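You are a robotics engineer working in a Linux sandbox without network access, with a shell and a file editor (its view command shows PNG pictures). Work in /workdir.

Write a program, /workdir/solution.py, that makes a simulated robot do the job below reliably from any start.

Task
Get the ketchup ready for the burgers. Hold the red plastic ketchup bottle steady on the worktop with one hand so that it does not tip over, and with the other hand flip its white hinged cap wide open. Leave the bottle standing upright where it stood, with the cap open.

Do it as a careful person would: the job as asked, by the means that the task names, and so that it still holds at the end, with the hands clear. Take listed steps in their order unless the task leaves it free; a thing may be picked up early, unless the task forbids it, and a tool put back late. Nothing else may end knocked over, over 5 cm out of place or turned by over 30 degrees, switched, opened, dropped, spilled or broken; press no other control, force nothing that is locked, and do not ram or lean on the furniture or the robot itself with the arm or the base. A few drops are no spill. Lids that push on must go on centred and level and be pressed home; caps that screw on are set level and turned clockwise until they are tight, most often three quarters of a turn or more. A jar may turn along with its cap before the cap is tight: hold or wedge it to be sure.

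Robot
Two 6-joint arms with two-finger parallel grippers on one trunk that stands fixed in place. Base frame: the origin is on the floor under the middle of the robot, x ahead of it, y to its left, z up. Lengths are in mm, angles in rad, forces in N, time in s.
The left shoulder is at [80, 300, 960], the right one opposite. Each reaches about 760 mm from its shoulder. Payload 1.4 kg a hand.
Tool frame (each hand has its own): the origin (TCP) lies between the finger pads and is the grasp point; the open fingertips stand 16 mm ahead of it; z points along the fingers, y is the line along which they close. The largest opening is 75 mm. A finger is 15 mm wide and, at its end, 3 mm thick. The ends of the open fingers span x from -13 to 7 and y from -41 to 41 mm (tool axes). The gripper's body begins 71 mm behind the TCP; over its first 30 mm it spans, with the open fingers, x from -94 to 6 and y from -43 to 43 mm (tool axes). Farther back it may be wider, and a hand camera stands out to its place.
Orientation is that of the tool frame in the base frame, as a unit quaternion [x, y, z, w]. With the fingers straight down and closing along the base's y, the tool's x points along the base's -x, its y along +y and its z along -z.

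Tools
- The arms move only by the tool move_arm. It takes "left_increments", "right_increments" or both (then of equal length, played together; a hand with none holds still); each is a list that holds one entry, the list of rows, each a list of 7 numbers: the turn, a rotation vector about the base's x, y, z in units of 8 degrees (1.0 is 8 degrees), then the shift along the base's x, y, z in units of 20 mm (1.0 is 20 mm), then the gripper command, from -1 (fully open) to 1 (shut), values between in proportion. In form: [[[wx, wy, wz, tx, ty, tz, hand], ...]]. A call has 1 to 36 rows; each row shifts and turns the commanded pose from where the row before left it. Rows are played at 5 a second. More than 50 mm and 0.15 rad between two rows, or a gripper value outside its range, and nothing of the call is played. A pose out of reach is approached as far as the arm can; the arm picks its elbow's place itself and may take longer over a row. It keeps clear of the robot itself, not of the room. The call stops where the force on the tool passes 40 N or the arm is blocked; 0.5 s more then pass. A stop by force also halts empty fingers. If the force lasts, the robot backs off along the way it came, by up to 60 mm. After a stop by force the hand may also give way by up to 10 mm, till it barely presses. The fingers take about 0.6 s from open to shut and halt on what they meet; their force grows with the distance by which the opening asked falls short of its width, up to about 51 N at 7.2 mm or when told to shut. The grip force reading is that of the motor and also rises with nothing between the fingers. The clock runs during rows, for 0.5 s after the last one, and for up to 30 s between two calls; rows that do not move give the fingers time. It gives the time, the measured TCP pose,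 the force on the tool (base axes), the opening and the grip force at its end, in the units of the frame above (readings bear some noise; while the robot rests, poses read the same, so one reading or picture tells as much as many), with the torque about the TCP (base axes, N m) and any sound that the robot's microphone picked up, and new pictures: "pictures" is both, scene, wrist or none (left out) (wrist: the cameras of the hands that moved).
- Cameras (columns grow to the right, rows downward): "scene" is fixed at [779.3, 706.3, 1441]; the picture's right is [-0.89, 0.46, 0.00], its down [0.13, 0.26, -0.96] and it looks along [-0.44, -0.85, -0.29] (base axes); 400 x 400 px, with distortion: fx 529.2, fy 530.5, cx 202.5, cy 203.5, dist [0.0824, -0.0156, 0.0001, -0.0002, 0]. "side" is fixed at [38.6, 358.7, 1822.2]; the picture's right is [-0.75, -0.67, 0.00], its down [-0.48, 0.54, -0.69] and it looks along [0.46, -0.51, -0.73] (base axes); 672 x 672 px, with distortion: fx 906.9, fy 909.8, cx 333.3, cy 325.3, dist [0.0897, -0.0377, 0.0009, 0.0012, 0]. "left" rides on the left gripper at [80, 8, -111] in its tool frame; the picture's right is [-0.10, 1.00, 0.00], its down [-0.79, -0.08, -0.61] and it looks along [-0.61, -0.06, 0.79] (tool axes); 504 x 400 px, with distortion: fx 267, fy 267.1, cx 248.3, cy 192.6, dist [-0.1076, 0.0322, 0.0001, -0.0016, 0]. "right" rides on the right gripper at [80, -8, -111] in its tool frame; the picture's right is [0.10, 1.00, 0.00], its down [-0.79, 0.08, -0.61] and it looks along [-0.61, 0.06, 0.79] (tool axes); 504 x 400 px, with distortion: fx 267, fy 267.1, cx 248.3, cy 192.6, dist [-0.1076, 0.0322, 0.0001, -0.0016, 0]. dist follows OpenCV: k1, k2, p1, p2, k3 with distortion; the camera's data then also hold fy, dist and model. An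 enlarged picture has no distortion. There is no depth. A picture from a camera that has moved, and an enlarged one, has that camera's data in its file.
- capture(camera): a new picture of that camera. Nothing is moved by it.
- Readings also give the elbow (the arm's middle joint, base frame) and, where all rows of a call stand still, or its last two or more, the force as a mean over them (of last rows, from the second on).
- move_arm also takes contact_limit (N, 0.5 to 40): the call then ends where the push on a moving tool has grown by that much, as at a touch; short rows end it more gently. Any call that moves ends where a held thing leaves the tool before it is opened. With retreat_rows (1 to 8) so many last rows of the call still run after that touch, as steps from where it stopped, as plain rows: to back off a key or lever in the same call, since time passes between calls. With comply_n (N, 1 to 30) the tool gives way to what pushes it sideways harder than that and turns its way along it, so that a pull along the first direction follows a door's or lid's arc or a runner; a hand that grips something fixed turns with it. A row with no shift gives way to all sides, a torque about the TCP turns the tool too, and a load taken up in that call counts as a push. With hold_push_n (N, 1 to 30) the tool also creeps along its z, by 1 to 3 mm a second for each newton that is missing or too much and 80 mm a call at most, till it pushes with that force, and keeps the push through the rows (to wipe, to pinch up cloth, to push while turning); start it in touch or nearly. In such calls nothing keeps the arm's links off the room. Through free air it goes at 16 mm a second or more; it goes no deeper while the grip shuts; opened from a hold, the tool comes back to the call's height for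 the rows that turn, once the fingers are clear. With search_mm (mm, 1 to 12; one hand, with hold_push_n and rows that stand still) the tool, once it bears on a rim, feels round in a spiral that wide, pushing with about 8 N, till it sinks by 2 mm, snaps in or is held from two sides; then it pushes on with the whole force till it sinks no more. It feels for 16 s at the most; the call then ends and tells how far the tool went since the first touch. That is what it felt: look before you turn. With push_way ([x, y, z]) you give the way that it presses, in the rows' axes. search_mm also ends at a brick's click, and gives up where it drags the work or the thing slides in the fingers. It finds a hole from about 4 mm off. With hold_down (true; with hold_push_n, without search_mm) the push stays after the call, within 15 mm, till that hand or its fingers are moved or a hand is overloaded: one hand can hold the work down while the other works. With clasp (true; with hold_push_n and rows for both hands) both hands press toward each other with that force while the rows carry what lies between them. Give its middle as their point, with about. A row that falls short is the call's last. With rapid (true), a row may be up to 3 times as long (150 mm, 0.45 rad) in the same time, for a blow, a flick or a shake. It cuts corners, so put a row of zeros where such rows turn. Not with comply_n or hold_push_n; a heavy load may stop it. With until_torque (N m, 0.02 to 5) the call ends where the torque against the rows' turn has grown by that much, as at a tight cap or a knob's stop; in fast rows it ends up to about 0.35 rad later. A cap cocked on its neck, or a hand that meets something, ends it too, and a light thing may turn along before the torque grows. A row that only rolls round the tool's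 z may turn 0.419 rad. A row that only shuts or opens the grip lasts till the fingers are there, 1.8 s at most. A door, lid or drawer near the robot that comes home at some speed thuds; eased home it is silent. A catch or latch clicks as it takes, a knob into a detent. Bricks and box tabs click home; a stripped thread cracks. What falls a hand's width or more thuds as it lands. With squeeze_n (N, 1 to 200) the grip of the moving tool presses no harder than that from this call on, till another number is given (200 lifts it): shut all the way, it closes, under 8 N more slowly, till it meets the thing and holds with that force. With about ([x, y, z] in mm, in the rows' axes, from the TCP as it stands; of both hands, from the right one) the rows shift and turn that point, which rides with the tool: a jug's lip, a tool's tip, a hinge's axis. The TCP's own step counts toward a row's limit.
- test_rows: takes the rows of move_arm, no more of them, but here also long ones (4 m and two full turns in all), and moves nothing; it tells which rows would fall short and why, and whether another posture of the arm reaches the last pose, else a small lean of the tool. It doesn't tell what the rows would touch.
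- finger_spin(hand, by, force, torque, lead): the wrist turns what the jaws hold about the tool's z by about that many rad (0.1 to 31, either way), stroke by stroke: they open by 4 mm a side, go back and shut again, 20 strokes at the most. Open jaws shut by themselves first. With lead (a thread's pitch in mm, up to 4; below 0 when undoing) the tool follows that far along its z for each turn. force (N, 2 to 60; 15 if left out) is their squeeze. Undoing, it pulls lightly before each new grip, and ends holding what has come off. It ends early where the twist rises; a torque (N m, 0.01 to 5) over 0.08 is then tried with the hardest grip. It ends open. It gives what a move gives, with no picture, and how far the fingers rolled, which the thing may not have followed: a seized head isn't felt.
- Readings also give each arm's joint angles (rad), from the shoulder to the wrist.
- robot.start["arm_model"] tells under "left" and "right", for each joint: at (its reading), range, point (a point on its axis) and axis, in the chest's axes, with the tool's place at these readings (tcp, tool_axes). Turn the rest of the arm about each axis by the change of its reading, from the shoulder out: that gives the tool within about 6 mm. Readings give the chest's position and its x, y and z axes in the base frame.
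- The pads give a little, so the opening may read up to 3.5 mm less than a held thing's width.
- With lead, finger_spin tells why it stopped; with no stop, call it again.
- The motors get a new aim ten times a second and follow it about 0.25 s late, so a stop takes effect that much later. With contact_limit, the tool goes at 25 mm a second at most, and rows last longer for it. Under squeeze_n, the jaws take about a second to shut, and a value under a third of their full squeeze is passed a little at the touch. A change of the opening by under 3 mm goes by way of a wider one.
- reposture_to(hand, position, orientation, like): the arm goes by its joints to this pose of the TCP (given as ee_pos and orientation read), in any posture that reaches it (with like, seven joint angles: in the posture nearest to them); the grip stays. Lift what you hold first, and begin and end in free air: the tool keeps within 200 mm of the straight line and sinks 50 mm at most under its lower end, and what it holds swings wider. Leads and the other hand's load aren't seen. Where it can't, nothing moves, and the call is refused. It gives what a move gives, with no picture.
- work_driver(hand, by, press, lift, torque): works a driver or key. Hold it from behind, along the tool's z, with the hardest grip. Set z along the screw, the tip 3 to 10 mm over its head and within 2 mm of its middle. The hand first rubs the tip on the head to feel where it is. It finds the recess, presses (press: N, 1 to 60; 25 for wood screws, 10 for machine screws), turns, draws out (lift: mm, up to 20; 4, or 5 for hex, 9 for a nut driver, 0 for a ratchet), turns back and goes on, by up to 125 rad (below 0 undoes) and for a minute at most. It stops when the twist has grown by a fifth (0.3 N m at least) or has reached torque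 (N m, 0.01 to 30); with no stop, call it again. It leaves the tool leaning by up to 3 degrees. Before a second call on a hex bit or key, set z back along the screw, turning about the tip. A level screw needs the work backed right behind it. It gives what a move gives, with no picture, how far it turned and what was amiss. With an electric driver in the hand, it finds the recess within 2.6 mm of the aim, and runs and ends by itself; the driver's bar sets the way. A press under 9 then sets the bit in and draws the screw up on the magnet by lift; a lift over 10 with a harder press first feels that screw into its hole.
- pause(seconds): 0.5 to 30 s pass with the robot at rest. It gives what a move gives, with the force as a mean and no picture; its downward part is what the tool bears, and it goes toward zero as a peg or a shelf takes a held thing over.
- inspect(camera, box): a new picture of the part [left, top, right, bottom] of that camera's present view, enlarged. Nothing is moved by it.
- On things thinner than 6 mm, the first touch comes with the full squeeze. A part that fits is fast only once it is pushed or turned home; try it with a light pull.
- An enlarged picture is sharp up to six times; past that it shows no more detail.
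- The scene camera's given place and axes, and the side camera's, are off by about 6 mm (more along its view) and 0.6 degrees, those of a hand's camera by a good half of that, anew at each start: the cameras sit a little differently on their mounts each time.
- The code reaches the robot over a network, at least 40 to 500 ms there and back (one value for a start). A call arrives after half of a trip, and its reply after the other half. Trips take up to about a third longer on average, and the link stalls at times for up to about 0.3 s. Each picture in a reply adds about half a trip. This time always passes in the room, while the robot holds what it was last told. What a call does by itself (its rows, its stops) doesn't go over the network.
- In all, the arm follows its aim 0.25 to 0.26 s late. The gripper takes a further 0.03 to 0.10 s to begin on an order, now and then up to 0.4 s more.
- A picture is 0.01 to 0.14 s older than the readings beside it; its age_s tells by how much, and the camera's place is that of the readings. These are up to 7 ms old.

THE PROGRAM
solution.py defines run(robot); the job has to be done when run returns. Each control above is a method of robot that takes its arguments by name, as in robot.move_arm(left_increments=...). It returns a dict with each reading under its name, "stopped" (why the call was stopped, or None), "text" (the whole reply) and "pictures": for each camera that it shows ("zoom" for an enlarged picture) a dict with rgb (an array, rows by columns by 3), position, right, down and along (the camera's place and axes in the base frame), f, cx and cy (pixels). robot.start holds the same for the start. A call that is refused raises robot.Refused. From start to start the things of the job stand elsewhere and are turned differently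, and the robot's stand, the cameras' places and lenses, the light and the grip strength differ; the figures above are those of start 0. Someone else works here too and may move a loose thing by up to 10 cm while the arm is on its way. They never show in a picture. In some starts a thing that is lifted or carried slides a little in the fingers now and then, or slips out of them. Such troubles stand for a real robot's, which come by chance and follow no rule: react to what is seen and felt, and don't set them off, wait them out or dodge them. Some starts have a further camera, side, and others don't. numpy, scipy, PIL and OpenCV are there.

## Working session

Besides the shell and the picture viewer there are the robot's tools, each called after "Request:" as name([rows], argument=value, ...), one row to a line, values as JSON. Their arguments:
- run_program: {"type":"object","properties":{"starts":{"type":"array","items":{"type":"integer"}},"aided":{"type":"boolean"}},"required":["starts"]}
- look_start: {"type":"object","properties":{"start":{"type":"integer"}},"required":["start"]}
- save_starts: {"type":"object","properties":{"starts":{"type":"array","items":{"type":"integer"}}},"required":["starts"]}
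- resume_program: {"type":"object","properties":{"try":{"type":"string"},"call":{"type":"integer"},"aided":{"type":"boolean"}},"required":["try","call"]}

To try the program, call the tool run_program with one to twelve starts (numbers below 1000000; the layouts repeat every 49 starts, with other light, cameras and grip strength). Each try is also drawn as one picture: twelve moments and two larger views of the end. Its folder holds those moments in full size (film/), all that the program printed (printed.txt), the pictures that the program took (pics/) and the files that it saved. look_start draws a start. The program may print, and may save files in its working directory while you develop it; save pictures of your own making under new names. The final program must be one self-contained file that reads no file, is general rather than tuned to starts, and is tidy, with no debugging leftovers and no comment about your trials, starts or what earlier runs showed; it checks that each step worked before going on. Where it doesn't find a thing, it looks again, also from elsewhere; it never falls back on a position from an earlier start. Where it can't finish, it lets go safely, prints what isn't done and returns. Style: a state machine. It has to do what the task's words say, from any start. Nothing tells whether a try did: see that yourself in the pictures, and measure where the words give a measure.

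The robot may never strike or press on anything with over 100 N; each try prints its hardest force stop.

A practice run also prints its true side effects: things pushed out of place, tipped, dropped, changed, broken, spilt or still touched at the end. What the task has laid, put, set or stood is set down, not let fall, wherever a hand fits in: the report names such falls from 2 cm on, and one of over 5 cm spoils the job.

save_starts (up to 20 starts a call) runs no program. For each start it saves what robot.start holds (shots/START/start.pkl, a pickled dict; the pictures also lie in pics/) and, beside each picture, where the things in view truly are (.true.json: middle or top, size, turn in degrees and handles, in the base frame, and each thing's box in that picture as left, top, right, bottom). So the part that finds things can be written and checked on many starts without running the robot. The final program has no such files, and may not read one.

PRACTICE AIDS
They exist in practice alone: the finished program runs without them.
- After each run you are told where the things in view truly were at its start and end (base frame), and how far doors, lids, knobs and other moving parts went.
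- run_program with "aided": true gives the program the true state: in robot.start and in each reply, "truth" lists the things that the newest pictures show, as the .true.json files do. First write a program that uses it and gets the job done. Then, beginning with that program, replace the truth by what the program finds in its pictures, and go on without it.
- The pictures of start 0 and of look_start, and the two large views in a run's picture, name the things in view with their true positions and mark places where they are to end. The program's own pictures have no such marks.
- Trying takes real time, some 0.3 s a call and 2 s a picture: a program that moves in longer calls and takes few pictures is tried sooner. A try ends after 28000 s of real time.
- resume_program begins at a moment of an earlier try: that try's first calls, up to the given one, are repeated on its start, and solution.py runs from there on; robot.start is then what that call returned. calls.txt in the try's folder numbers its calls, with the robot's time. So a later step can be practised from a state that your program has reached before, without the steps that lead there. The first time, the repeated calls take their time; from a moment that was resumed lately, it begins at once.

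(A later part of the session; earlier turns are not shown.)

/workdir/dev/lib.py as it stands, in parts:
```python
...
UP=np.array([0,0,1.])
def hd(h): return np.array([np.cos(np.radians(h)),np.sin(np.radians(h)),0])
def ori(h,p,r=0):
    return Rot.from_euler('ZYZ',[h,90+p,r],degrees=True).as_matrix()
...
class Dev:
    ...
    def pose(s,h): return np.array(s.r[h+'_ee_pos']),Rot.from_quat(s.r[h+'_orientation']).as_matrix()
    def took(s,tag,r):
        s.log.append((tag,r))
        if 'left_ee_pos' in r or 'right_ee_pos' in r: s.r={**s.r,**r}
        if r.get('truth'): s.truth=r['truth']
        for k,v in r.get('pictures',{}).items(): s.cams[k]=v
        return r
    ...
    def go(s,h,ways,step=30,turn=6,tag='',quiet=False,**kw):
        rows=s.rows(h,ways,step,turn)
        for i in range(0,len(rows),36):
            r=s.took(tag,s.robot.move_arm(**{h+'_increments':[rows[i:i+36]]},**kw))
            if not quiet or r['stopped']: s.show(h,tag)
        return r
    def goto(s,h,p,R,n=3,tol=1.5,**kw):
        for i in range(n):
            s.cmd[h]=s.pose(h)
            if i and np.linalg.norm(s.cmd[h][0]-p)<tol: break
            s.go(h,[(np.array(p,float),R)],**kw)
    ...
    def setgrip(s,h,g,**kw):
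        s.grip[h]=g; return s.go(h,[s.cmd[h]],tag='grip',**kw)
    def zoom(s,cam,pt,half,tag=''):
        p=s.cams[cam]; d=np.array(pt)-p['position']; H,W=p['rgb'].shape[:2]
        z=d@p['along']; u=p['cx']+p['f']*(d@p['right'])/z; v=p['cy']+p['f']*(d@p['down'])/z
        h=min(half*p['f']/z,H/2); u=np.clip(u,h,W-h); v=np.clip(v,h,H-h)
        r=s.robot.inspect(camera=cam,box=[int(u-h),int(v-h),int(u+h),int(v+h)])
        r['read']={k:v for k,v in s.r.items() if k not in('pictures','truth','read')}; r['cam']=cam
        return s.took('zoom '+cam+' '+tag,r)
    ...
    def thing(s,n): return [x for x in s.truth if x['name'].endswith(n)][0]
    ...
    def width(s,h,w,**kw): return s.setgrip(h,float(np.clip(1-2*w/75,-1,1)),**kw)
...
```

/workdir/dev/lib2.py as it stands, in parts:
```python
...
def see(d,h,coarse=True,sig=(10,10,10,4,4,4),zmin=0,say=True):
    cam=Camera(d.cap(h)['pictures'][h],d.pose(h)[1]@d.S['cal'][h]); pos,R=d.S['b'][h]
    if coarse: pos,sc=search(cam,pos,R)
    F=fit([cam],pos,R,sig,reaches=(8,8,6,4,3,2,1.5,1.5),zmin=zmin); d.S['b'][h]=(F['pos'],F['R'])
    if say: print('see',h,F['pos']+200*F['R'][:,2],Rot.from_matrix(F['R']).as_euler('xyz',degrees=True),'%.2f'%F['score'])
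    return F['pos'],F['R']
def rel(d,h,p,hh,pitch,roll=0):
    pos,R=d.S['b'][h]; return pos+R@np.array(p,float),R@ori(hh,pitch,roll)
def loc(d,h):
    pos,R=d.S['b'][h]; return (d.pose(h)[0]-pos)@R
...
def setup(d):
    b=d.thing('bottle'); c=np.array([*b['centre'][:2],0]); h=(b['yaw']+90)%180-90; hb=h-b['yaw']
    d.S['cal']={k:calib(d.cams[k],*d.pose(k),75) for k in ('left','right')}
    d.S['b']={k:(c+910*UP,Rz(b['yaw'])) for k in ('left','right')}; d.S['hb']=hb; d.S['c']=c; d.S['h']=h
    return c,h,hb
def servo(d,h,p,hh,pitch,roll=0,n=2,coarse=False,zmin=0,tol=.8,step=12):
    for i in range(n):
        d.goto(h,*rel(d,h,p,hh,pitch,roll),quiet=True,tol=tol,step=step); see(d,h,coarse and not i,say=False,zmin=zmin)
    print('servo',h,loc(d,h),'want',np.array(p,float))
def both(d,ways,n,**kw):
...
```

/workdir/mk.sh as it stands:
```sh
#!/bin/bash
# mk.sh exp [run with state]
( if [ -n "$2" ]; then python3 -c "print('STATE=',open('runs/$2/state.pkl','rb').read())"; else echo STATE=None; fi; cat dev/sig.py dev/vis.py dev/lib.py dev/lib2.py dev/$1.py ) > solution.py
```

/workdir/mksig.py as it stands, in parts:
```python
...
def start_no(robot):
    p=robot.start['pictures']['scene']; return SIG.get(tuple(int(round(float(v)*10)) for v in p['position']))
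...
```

```bash
cd /workdir && cat >> dev/lib2.py <<'E'
def brief(d,tag=''):
    b=d.thing('bottle'); l=d.thing('lid'); c=d.S['c']
    print('  ',tag,'t%.0f'%d.r['clock'],'b',[int(x) for x in np.array(b['centre'])-c-1008*UP],b.get('top_z','rigid'),'LID',l['now'],'loc',loc(d,'right').round().astype(int),'w',d.r['right_grip_width'],d.r['right_grasp_force'],'wl',d.r['left_grip_width'],'CLICK' if 'click' in d.r['text'] else '',(d.r['stopped'] or '')[11:50]); return l['now']
def prep2(d,hz=66,hp=25,hx=12,w=54):
    c,h,hb=setup(d)
    for k in ('left','right'):
        p,R=d.cmd[k]; d.go(k,[([p[0]-10,p[1],1010],R)],quiet=True)
    d.goto('left',c+1020*UP-120*hd(h),ori(h,hp),quiet=True,n=1); see(d,'left',say=False)
    d.grip['right']=1-2*w/75
    d.goto('right',c+1125*UP-100*hd(h+90),ori(h+90,15),quiet=True,n=1); see(d,'right',say=False)
    servo(d,'left',(hz+5)*UP-75*hd(hb),hb,hp,coarse=True,n=2); servo(d,'left',hz*UP-hx*hd(hb),hb,hp)
    return c,hb,hb+90
E
sed -i "s/^    print('servo',h,loc(d,h),'want',np.array(p,float))/    if np.linalg.norm(loc(d,h)-p)>6: print('servo',h,loc(d,h),'want',np.array(p,float))/" dev/lib2.py
cat > dev/g9.py <<'E'
def exp(d):
    V=start_no(d.robot)//49
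    z,wpre,wait,up,n=[(186,48,1,90,1),(186,42,0,90,1),(186,42,1,90,1),(194,48,1,90,1),(194,44,0,90,1),(186,48,0,90,3),(186,39,0,90,1),(186,48,0,90,2)][V]
    print('V',V,z,wpre,wait,up,n)
    c,hb,H=prep2(d,hz=62); cc=c+1115*UP
    def look(t=''): d.zoom('scene',cc,70); return brief(d,t)
    def to(y,z,p=3,n=4,**kw): d.goto('right',*rel(d,'right',[0,y,z],H,p),quiet=True,tol=1.2,n=n,step=20,**kw)
    servo(d,'right',[0,-40,212],H,18,coarse=True); piv0=np.array(d.thing('lid')['pivot']); pos0,R0=d.S['b']['right']
    d.setgrip('left',1,squeeze_n=25,quiet=True)
    for k in range(2):
        d.grip['right']=1-2*54/75; d.S['b']['right']=(pos0+np.array(d.thing('lid')['pivot'])-piv0,R0)
        if k==0: to(-10,205,18,n=1)
        look(); d.S['b']['right']=(pos0+np.array(d.thing('lid')['pivot'])-piv0,R0)
        to(0,z,18,n=3); d.width('right',wpre,quiet=True); look('pre')
        g=1-2*31/75; ax=d.pose('right')[1][:,1]
        rows=[[0,0,0,0,0,.1,g]]*wait+[[*(-ax*10/8/n),0,0,up/20/n,g]]*n
        d.took('',d.robot.move_arm(right_increments=[[[float(x) for x in r] for r in rows]],rapid=True))
        if look('flick')>5: break
E
./mk.sh g9
```

```text
(no output)
```

Request:
run_program(starts=[26,75,124,173,222,271,320,369], aided=true)

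```text
start 26: the program ran to its end; ended at 41 s after 46 calls; force stops 0; side effects: ketchup is still touched; picture: runs/028_start26/film.png
truly, at the start (base frame, mm): tomato ketchup bottle middle [561.0, 55.0, 1008.0], turned -53.0 degrees; tomato ketchup bottle flip lid middle [561.0, 55.0, 1110.0], turned to -0.0 degrees (shut 0.0, open 150.0); kitchen roll middle [478.0, -417.0, 1025.0], turned -60.0 degrees; dish brush middle [450.0, -625.0, 930.0], turned -78.0 degrees; bun top middle [731.0, 282.0, 931.0]; serving platter middle [732.0, 225.0, 920.0], turned -90.0 degrees; tongs middle [668.0, 566.0, 925.0], turned 92.0 degrees; bun top middle [731.0, 169.0, 931.0]
truly, at the end (base frame, mm): tomato ketchup bottle middle [561.0, 55.0, 1008.0]; tomato ketchup bottle flip lid middle [568.0, 61.0, 1123.0], turned to 47.8 degrees (shut 0.0, open 150.0); bun top middle [731.0, 169.0, 931.0]; serving platter middle [732.0, 225.0, 920.0], turned -90.0 degrees; bun top middle [731.0, 282.0, 931.0]; mayonnaise tub middle [878.0, -197.0, 946.0], turned -90.0 degrees
truly, parts that move: tomato ketchup bottle flip lid turns from 0 (shut) to 150 (open) degrees: -0 at the start, -0 to 47.8 on the way, 47.8 at the end
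V 0 186 48 1 90 1
    t31 b [-1, -1, 0] 1120.0 LID 0.4 loc [  0 -14 212] w 54.0 0.0 wl 44.8  
   pre t34 b [-1, -1, 1] 1124.0 LID 0.1 loc [  0   1 187] w 47.9 0.1 wl 44.8  
   flick t35 b [-2, -1, 1] 1120.0 LID 0.1 loc [  2   7 247] w 30.8 0.0 wl 44.8  row 2 (right hand): the held thing left
    t35 b [-2, -1, 1] 1121.0 LID 0.1 loc [  2   7 247] w 30.8 0.0 wl 44.8  row 2 (right hand): the held thing left
   pre t39 b [-2, -1, 1] 1123.0 LID 0.1 loc [ -1   1 183] w 47.8 0.0 wl 44.5  
   flick t40 b [-1, 0, 0] 1107.0 LID 47.8 loc [ -2   3 248] w 30.6 0.2 wl 42.5  row 2 (right hand): the held thing left

start 75: the program ran to its end; ended at 45 s after 42 calls; force stops 0; side effects: ketchup is still touched; picture: runs/028_start75/film.png
truly, at the start (base frame, mm): tomato ketchup bottle middle [561.0, 55.0, 1008.0], turned -53.0 degrees; tomato ketchup bottle flip lid middle [561.0, 55.0, 1110.0], turned to -0.0 degrees (shut 0.0, open 150.0); kitchen roll middle [478.0, -417.0, 1025.0], turned -60.0 degrees; dish brush middle [450.0, -625.0, 930.0], turned -78.0 degrees; bun top middle [731.0, 282.0, 931.0]; serving platter middle [732.0, 225.0, 920.0], turned -90.0 degrees; tongs middle [668.0, 566.0, 925.0], turned 92.0 degrees; bun top middle [731.0, 169.0, 931.0]
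truly, at the end (base frame, mm): tomato ketchup bottle middle [556.0, 49.0, 1009.0]; tomato ketchup bottle flip lid middle [550.0, 44.0, 1109.0], turned to -0.0 degrees (shut 0.0, open 150.0); bun top middle [731.0, 169.0, 931.0]; serving platter middle [732.0, 225.0, 920.0], turned -90.0 degrees; bun top middle [731.0, 282.0, 931.0]; mayonnaise tub middle [878.0, -197.0, 946.0], turned -90.0 degrees
truly, parts that move: tomato ketchup bottle flip lid turns from 0 (shut) to 150 (open) degrees: -0 at the start, -0 to -0 on the way, -0 at the end
V 1 186 42 0 90 1
    t33 b [-2, -2, 1] 1128.0 LID -0.0 loc [  1 -10 205] w 54.2 0.1 wl 44.2  
   pre t36 b [-2, -2, 1] 1127.0 LID -0.0 loc [  0   1 187] w 42.1 0.1 wl 44.2  
   flick t38 b [-2, -3, 1] 1121.0 LID -0.0 loc [ -1   3 243] w 31.1 0.0 wl 43.7  row 1 (right hand): the held thing left
    t38 b [-2, -3, 1] 1121.0 LID -0.0 loc [ -3   6 243] w 31.1 0.0 wl 43.7  row 1 (right hand): the held thing left
   pre t42 b [-2, -3, 1] 1121.0 LID -0.0 loc [ -1   0 184] w 42.2 0.1 wl 43.6  
   flick t44 b [-5, -6, 1] 1128.0 LID -0.0 loc [ -1   2 253] w 31.1 0.0 wl 43.6  row 1 (right hand): the held thing left

start 124: the program ran to its end; ended at 43 s after 48 calls; force stops 0; side effects: ketchup is still touched; picture: runs/028_start124/film.png
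truly, at the start (base frame, mm): tomato ketchup bottle middle [561.0, 55.0, 1008.0], turned -53.0 degrees; tomato ketchup bottle flip lid middle [561.0, 55.0, 1110.0], turned to -0.0 degrees (shut 0.0, open 150.0); kitchen roll middle [478.0, -417.0, 1025.0], turned -60.0 degrees; bun top middle [731.0, 282.0, 931.0]; serving platter middle [732.0, 225.0, 920.0], turned -90.0 degrees; tongs middle [668.0, 566.0, 925.0], turned 92.0 degrees; bun top middle [731.0, 169.0, 931.0]
truly, at the end (base frame, mm): tomato ketchup bottle middle [560.0, 53.0, 1010.0]; tomato ketchup bottle flip lid middle [561.0, 53.0, 1118.0], turned to 23.4 degrees (shut 0.0, open 150.0); bun top middle [731.0, 169.0, 931.0]; serving platter middle [732.0, 225.0, 920.0], turned -90.0 degrees; bun top middle [731.0, 282.0, 931.0]; mayonnaise tub middle [878.0, -197.0, 946.0], turned -90.0 degrees
truly, parts that move: tomato ketchup bottle flip lid turns from 0 (shut) to 150 (open) degrees: -0 at the start, -0 to 24.2 on the way, 23.4 at the end
V 2 186 42 1 90 1
    t32 b [-1, -2, 1] 1130.0 LID -0.0 loc [  1 -13 199] w 54.0 0.0 wl 44.3  
   pre t36 b [-1, -2, 1] 1130.0 LID -0.0 loc [  0   2 189] w 42.4 2.4 wl 44.2  
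   flick t37 b [-3, -3, 1] 1120.0 LID -0.0 loc [  2   9 256] w 30.9 0.0 wl 44.3  row 2 (right hand): the held thing left
    t37 b [-3, -3, 1] 1120.0 LID -0.0 loc [  1  14 256] w 30.9 0.0 wl 44.3  row 2 (right hand): the held thing left
   pre t42 b [-2, -3, 1] 1119.0 LID -0.0 loc [ -1  -1 183] w 42.0 1.4 wl 44.3  
   flick t43 b [-1, -2, 2] 1110.0 LID 24.2 loc [  2  -8 197] w 36.7 45.2 wl 44.3

start 173: the program ran to its end; ended at 51 s after 45 calls; force stops 0; side effects: ketchup is still touched; picture: runs/028_start173/film.png
truly, at the start (base frame, mm): tomato ketchup bottle middle [561.0, 55.0, 1008.0], turned -53.0 degrees; tomato ketchup bottle flip lid middle [561.0, 55.0, 1110.0], turned to -0.0 degrees (shut 0.0, open 150.0); kitchen roll middle [478.0, -417.0, 1025.0], turned -60.0 degrees; dish brush middle [450.0, -625.0, 930.0], turned -78.0 degrees; bun top middle [731.0, 282.0, 931.0]; serving platter middle [732.0, 225.0, 920.0], turned -90.0 degrees; tongs middle [668.0, 566.0, 925.0], turned 92.0 degrees; bun top middle [731.0, 169.0, 931.0]
truly, at the end (base frame, mm): tomato ketchup bottle middle [558.0, 51.0, 1009.0]; tomato ketchup bottle flip lid middle [554.0, 46.0, 1109.0], turned to -0.0 degrees (shut 0.0, open 150.0); bun top middle [731.0, 169.0, 931.0]; serving platter middle [732.0, 225.0, 920.0], turned -90.0 degrees; bun top middle [731.0, 282.0, 931.0]; mayonnaise tub middle [878.0, -197.0, 946.0], turned -90.0 degrees
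truly, parts that move: tomato ketchup bottle flip lid turns from 0 (shut) to 150 (open) degrees: -0 at the start, -0 to -0 on the way, -0 at the end
V 3 194 48 1 90 1
    t36 b [-2, -3, 1] 1117.0 LID -0.0 loc [ -1 -10 206] w 54.0 0.1 wl 44.6  
   pre t41 b [-2, -3, 1] 1117.0 LID -0.0 loc [  1   2 192] w 48.2 0.0 wl 43.7  
   flick t43 b [-3, -4, 1] 1118.0 LID -0.0 loc [ -1   6 244] w 34.1 2.9 wl 43.7  row 2 (right hand): the held thing left
    t43 b [-3, -3, 1] 1117.0 LID -0.0 loc [  0  10 244] w 34.1 2.9 wl 43.7  row 2 (right hand): the held thing left
   pre t48 b [-3, -4, 1] 1117.0 LID -0.0 loc [  0   0 194] w 48.3 0.0 wl 43.7  
   flick t50 b [-3, -4, 1] 1117.0 LID -0.0 loc [ -5   0 294] w 31.4 0.1 wl 43.7

start 222: the program ran to its end; ended at 53 s after 48 calls; force stops 0; side effects: ketchup is still touched; picture: runs/028_start222/film.png
truly, at the start (base frame, mm): tomato ketchup bottle middle [561.0, 55.0, 1008.0], turned -53.0 degrees; tomato ketchup bottle flip lid middle [561.0, 55.0, 1110.0], turned to -0.0 degrees (shut 0.0, open 150.0); kitchen roll middle [478.0, -417.0, 1025.0], turned -60.0 degrees; dish brush middle [450.0, -625.0, 930.0], turned -78.0 degrees; bun top middle [731.0, 282.0, 931.0]; serving platter middle [732.0, 225.0, 920.0], turned -90.0 degrees; tongs middle [668.0, 566.0, 925.0], turned 92.0 degrees; bun top middle [731.0, 169.0, 931.0]
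truly, at the end (base frame, mm): tomato ketchup bottle middle [560.0, 54.0, 1009.0]; tomato ketchup bottle flip lid middle [558.0, 52.0, 1110.0], turned to 0.2 degrees (shut 0.0, open 150.0); bun top middle [731.0, 169.0, 931.0]; serving platter middle [732.0, 225.0, 920.0], turned -90.0 degrees; bun top middle [731.0, 282.0, 931.0]; mayonnaise tub middle [878.0, -197.0, 946.0], turned -90.0 degrees
truly, parts that move: tomato ketchup bottle flip lid turns from 0 (shut) to 150 (open) degrees: -0 at the start, -0 to 0.2 on the way, 0.2 at the end
V 4 194 44 0 90 1
    t39 b [-2, -2, 1] 1128.0 LID -0.0 loc [  1 -11 202] w 54.3 0.0 wl 44.2  
   pre t43 b [-2, -2, 1] 1128.0 LID -0.0 loc [  0   1 196] w 44.1 0.0 wl 44.0  
   flick t45 b [-1, -1, 1] 1119.0 LID 0.2 loc [ -2   7 276] w 31.0 0.0 wl 44.0  
    t45 b [-1, -1, 1] 1121.0 LID 0.2 loc [ -3   5 276] w 31.0 0.0 wl 44.0  
   pre t51 b [-1, -1, 1] 1120.0 LID 0.2 loc [  0   0 190] w 44.1 0.2 wl 44.0  
   flick t52 b [-1, -1, 1] 1117.0 LID 0.2 loc [ -3   5 245] w 31.1 0.2 wl 44.0  row 1 (right hand): the held thing left

start 271: the program ran to its end; ended at 40 s after 42 calls; force stops 0; side effects: ketchup is still touched; picture: runs/028_start271/film.png
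truly, at the start (base frame, mm): tomato ketchup bottle middle [561.0, 55.0, 1008.0], turned -53.0 degrees; tomato ketchup bottle flip lid middle [561.0, 55.0, 1110.0], turned to -0.0 degrees (shut 0.0, open 150.0); kitchen roll middle [478.0, -417.0, 1025.0], turned -60.0 degrees; bun top middle [731.0, 282.0, 931.0]; serving platter middle [732.0, 225.0, 920.0], turned -90.0 degrees; tongs middle [668.0, 566.0, 925.0], turned 92.0 degrees; bun top middle [731.0, 169.0, 931.0]
truly, at the end (base frame, mm): tomato ketchup bottle middle [559.0, 52.0, 1009.0]; tomato ketchup bottle flip lid middle [562.0, 55.0, 1121.0], turned to 34.5 degrees (shut 0.0, open 150.0); bun top middle [731.0, 169.0, 931.0]; serving platter middle [732.0, 225.0, 920.0], turned -90.0 degrees; bun top middle [731.0, 282.0, 931.0]; mayonnaise tub middle [878.0, -197.0, 946.0], turned -90.0 degrees
truly, parts that move: tomato ketchup bottle flip lid turns from 0 (shut) to 150 (open) degrees: -0 at the start, -0 to 34.5 on the way, 34.5 at the end
V 5 186 48 0 90 3
    t31 b [-2, -2, 0] 1120.0 LID -0.0 loc [  0 -11 202] w 54.0 0.1 wl 44.2  
   pre t33 b [-2, -2, 0] 1120.0 LID 0.0 loc [  0   1 188] w 48.0 0.0 wl 44.2  
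   flick t35 b [-3, -3, 1] 1107.0 LID 0.6 loc [  1   7 249] w 31.2 0.1 wl 44.2  row 3 (right hand): the held thing left
    t35 b [-3, -3, 1] 1107.0 LID 0.6 loc [  1   8 249] w 31.2 0.1 wl 44.2  row 3 (right hand): the held thing left
   pre t38 b [-3, -4, 1] 1107.0 LID 0.6 loc [  0   1 185] w 47.9 0.1 wl 44.2  
   flick t40 b [-2, -3, 1] 1110.0 LID 34.5 loc [ -3   7 243] w 29.2 0.0 wl 43.9  row 3 (right hand): the held thing left

start 320: the program ran to its end; ended at 40 s after 36 calls; force stops 1, the hardest at 40 N; side effects: ketchup is still touched; picture: runs/028_start320/film.png
truly, at the start (base frame, mm): tomato ketchup bottle middle [561.0, 55.0, 1008.0], turned -53.0 degrees; tomato ketchup bottle flip lid middle [561.0, 55.0, 1110.0], turned to -0.0 degrees (shut 0.0, open 150.0); kitchen roll middle [478.0, -417.0, 1025.0], turned -60.0 degrees; dish brush middle [450.0, -625.0, 930.0], turned -78.0 degrees; bun top middle [731.0, 282.0, 931.0]; serving platter middle [732.0, 225.0, 920.0], turned -90.0 degrees; tongs middle [668.0, 566.0, 925.0], turned 92.0 degrees; bun top middle [731.0, 169.0, 931.0]
truly, at the end (base frame, mm): tomato ketchup bottle middle [560.0, 54.0, 1009.0]; tomato ketchup bottle flip lid middle [560.0, 53.0, 1114.0], turned to 12.4 degrees (shut 0.0, open 150.0); bun top middle [731.0, 169.0, 931.0]; serving platter middle [732.0, 225.0, 920.0], turned -90.0 degrees; bun top middle [731.0, 282.0, 931.0]; mayonnaise tub middle [878.0, -197.0, 946.0], turned -90.0 degrees
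truly, parts that move: tomato ketchup bottle flip lid turns from 0 (shut) to 150 (open) degrees: -0 at the start, -0 to 14.6 on the way, 12.4 at the end
V 6 186 39 0 90 1
servo right [ -0.2 -37.1 206.2] want [  0. -40. 212.]
    t34 b [-1, -2, 1] 1125.0 LID -0.0 loc [  0 -11 210] w 53.9 0.1 wl 44.4  
   pre t38 b [-2, -2, 1] 1121.0 LID -0.0 loc [  1   1 185] w 39.9 4.1 wl 44.4  
   flick t40 b [-1, -1, 1] 1110.0 LID 12.7 loc [  1   4 200] w 38.1 50.3 wl 44.2  row 1 (right hand): the force on the to

start 369: the program ran to its end; ended at 40 s after 38 calls; force stops 0; side effects: ketchup is still touched; picture: runs/028_start369/film.png
truly, at the start (base frame, mm): tomato ketchup bottle middle [561.0, 55.0, 1008.0], turned -53.0 degrees; tomato ketchup bottle flip lid middle [561.0, 55.0, 1110.0], turned to -0.0 degrees (shut 0.0, open 150.0); kitchen roll middle [478.0, -417.0, 1025.0], turned -60.0 degrees; dish brush middle [450.0, -625.0, 930.0], turned -78.0 degrees; bun top middle [731.0, 282.0, 931.0]; serving platter middle [732.0, 225.0, 920.0], turned -90.0 degrees; tongs middle [668.0, 566.0, 925.0], turned 92.0 degrees; bun top middle [731.0, 169.0, 931.0]
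truly, at the end (base frame, mm): tomato ketchup bottle middle [560.0, 55.0, 1008.0]; tomato ketchup bottle flip lid middle [569.0, 61.0, 1124.0], turned to 52.7 degrees (shut 0.0, open 150.0); bun top middle [731.0, 169.0, 931.0]; serving platter middle [732.0, 225.0, 920.0], turned -90.0 degrees; bun top middle [731.0, 282.0, 931.0]; mayonnaise tub middle [878.0, -197.0, 946.0], turned -90.0 degrees
truly, parts that move: tomato ketchup bottle flip lid turns from 0 (shut) to 150 (open) degrees: -0 at the start, -0 to 52.7 on the way, 52.7 at the end
V 7 186 48 0 90 2
servo left [-76.7  -2.4  58.8] want [-75.   0.  67.]
servo left [-12.5   0.6  54.7] want [-12.   0.  62.]
    t34 b [-1, -1, 1] 1125.0 LID 0.1 loc [  0 -11 208] w 54.0 0.1 wl 44.2  
   pre t38 b [-2, -2, 1] 1118.0 LID -0.0 loc [  1   1 183] w 48.1 0.1 wl 44.2  
   flick t40 b [0, 0, 0] 1107.0 LID 52.7 loc [  0   8 248] w 31.1 0.0 wl 42.2  row 2 (right hand): the held thing left
```

```bash
cd /workdir && ls && ls dev && cat mk.sh && cat dev/lib.py
```

```text
dev
grid.py
kin0.py
mk.sh
mksig.py
mont.py
multi.py
pics
runs
shape.py
sheet.py
shots
solution.py
start0
summ.py
tips.py
e1.py
e2.py
e2b.py
e3.py
e4.py
e5.py
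e6.py
e7.py
e8.py
e9.py
f1.py
f2.py
f3.py
g1.py
g2.py
g3.py
g4.py
g5.py
g6.py
g7.py
g8.py
g9.py
lib.py
lib2.py
sig.py
vis.py
#!/bin/bash
# mk.sh exp [run with state]
( if [ -n "$2" ]; then python3 -c "print('STATE=',open('runs/$2/state.pkl','rb').read())"; else echo STATE=None; fi; cat dev/sig.py dev/vis.py dev/lib.py dev/lib2.py dev/$1.py ) > solution.py
import numpy as np, pickle, cv2
from scipy.spatial.transform import Rotation as Rot
np.set_printoptions(suppress=True,precision=1,linewidth=200)
UP=np.array([0,0,1.])
def hd(h): return np.array([np.cos(np.radians(h)),np.sin(np.radians(h)),0])
def ori(h,p,r=0):
    return Rot.from_euler('ZYZ',[h,90+p,r],degrees=True).as_matrix()
def hpr(R):
    e=Rot.from_matrix(R).as_euler('ZYZ',degrees=True); return np.array([e[0],e[1]-90,e[2]])
class Dev:
    def __init__(s,robot):
        s.robot=robot; s.r=robot.start if 'left_ee_pos' in robot.start else robot.pause(seconds=0.5); s.log=[('start',robot.start)]
        s.cmd={h:s.pose(h) for h in ('left','right')}
        s.grip={h:-1. for h in ('left','right')}
        s.cams=dict(robot.start.get('pictures',{})); s.truth=robot.start.get('truth')
    def pose(s,h): return np.array(s.r[h+'_ee_pos']),Rot.from_quat(s.r[h+'_orientation']).as_matrix()
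    def took(s,tag,r):
        s.log.append((tag,r))
        if 'left_ee_pos' in r or 'right_ee_pos' in r: s.r={**s.r,**r}
        if r.get('truth'): s.truth=r['truth']
        for k,v in r.get('pictures',{}).items(): s.cams[k]=v
        return r
    def rows(s,h,ways,step=30,turn=6):
        p,R=s.cmd[h]; rows=[]
        for p1,R1 in ways:
            w=Rot.from_matrix(R1@R.T).as_rotvec(degrees=True); d=np.array(p1)-p
            n=max(1,int(np.ceil(max(np.linalg.norm(d)/step,np.linalg.norm(w)/turn))))
            rows+=[[*(w/n/8),*(d/n/20),s.grip[h]]]*n
            p,R=np.array(p1,float),R1
        s.cmd[h]=(p,R)
        return [[float(x) for x in r] for r in rows]
    def go(s,h,ways,step=30,turn=6,tag='',quiet=False,**kw):
        rows=s.rows(h,ways,step,turn)
        for i in range(0,len(rows),36):
            r=s.took(tag,s.robot.move_arm(**{h+'_increments':[rows[i:i+36]]},**kw))
            if not quiet or r['stopped']: s.show(h,tag)
        return r
    def goto(s,h,p,R,n=3,tol=1.5,**kw):
        for i in range(n):
            s.cmd[h]=s.pose(h)
            if i and np.linalg.norm(s.cmd[h][0]-p)<tol: break
            s.go(h,[(np.array(p,float),R)],**kw)
    def show(s,h,tag):
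        p,R=s.pose(h); r=s.r
        print(tag,h[0],'t%.1f'%r['clock'],p,'err',p-s.cmd[h][0],Rot.from_matrix(R@s.cmd[h][1].T).as_rotvec(degrees=True),'F',r[h+'_contact_force'],'w',r[h+'_grip_width'],r[h+'_grasp_force'],r['stopped'] or '',[l for l in r['text'].split('\n') if 'sound' in l or 'heard' in l] or '')
    def setgrip(s,h,g,**kw):
        s.grip[h]=g; return s.go(h,[s.cmd[h]],tag='grip',**kw)
    def zoom(s,cam,pt,half,tag=''):
        p=s.cams[cam]; d=np.array(pt)-p['position']; H,W=p['rgb'].shape[:2]
        z=d@p['along']; u=p['cx']+p['f']*(d@p['right'])/z; v=p['cy']+p['f']*(d@p['down'])/z
        h=min(half*p['f']/z,H/2); u=np.clip(u,h,W-h); v=np.clip(v,h,H-h)
        r=s.robot.inspect(camera=cam,box=[int(u-h),int(v-h),int(u+h),int(v+h)])
        r['read']={k:v for k,v in s.r.items() if k not in('pictures','truth','read')}; r['cam']=cam
        return s.took('zoom '+cam+' '+tag,r)
    def cap(s,cam,tag=''): return s.took('cap '+cam+' '+tag,s.robot.capture(camera=cam))
    def thing(s,n): return [x for x in s.truth if x['name'].endswith(n)][0]
    def tt(s):
        b=s.thing('bottle'); l=s.thing('lid'); I=lambda v:[int(x) for x in v]
        print('   TRUE t%.1f w%.1f'%(s.r['clock'],s.r['left_grip_width']),I(b['centre']),b.get('yaw','SOFT'),b.get('tilt',b.get('top_z')),'lid',I(l['centre']),'piv',I(l['pivot']),'tab',I(l['handles'][0]),l['now'])
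    def width(s,h,w,**kw): return s.setgrip(h,float(np.clip(1-2*w/75,-1,1)),**kw)
    def save(s): pickle.dump(s.log,open('out.pkl','wb'))
def run(robot):
    d=Dev(robot)
    try: exp(d)
    finally: d.save()
```

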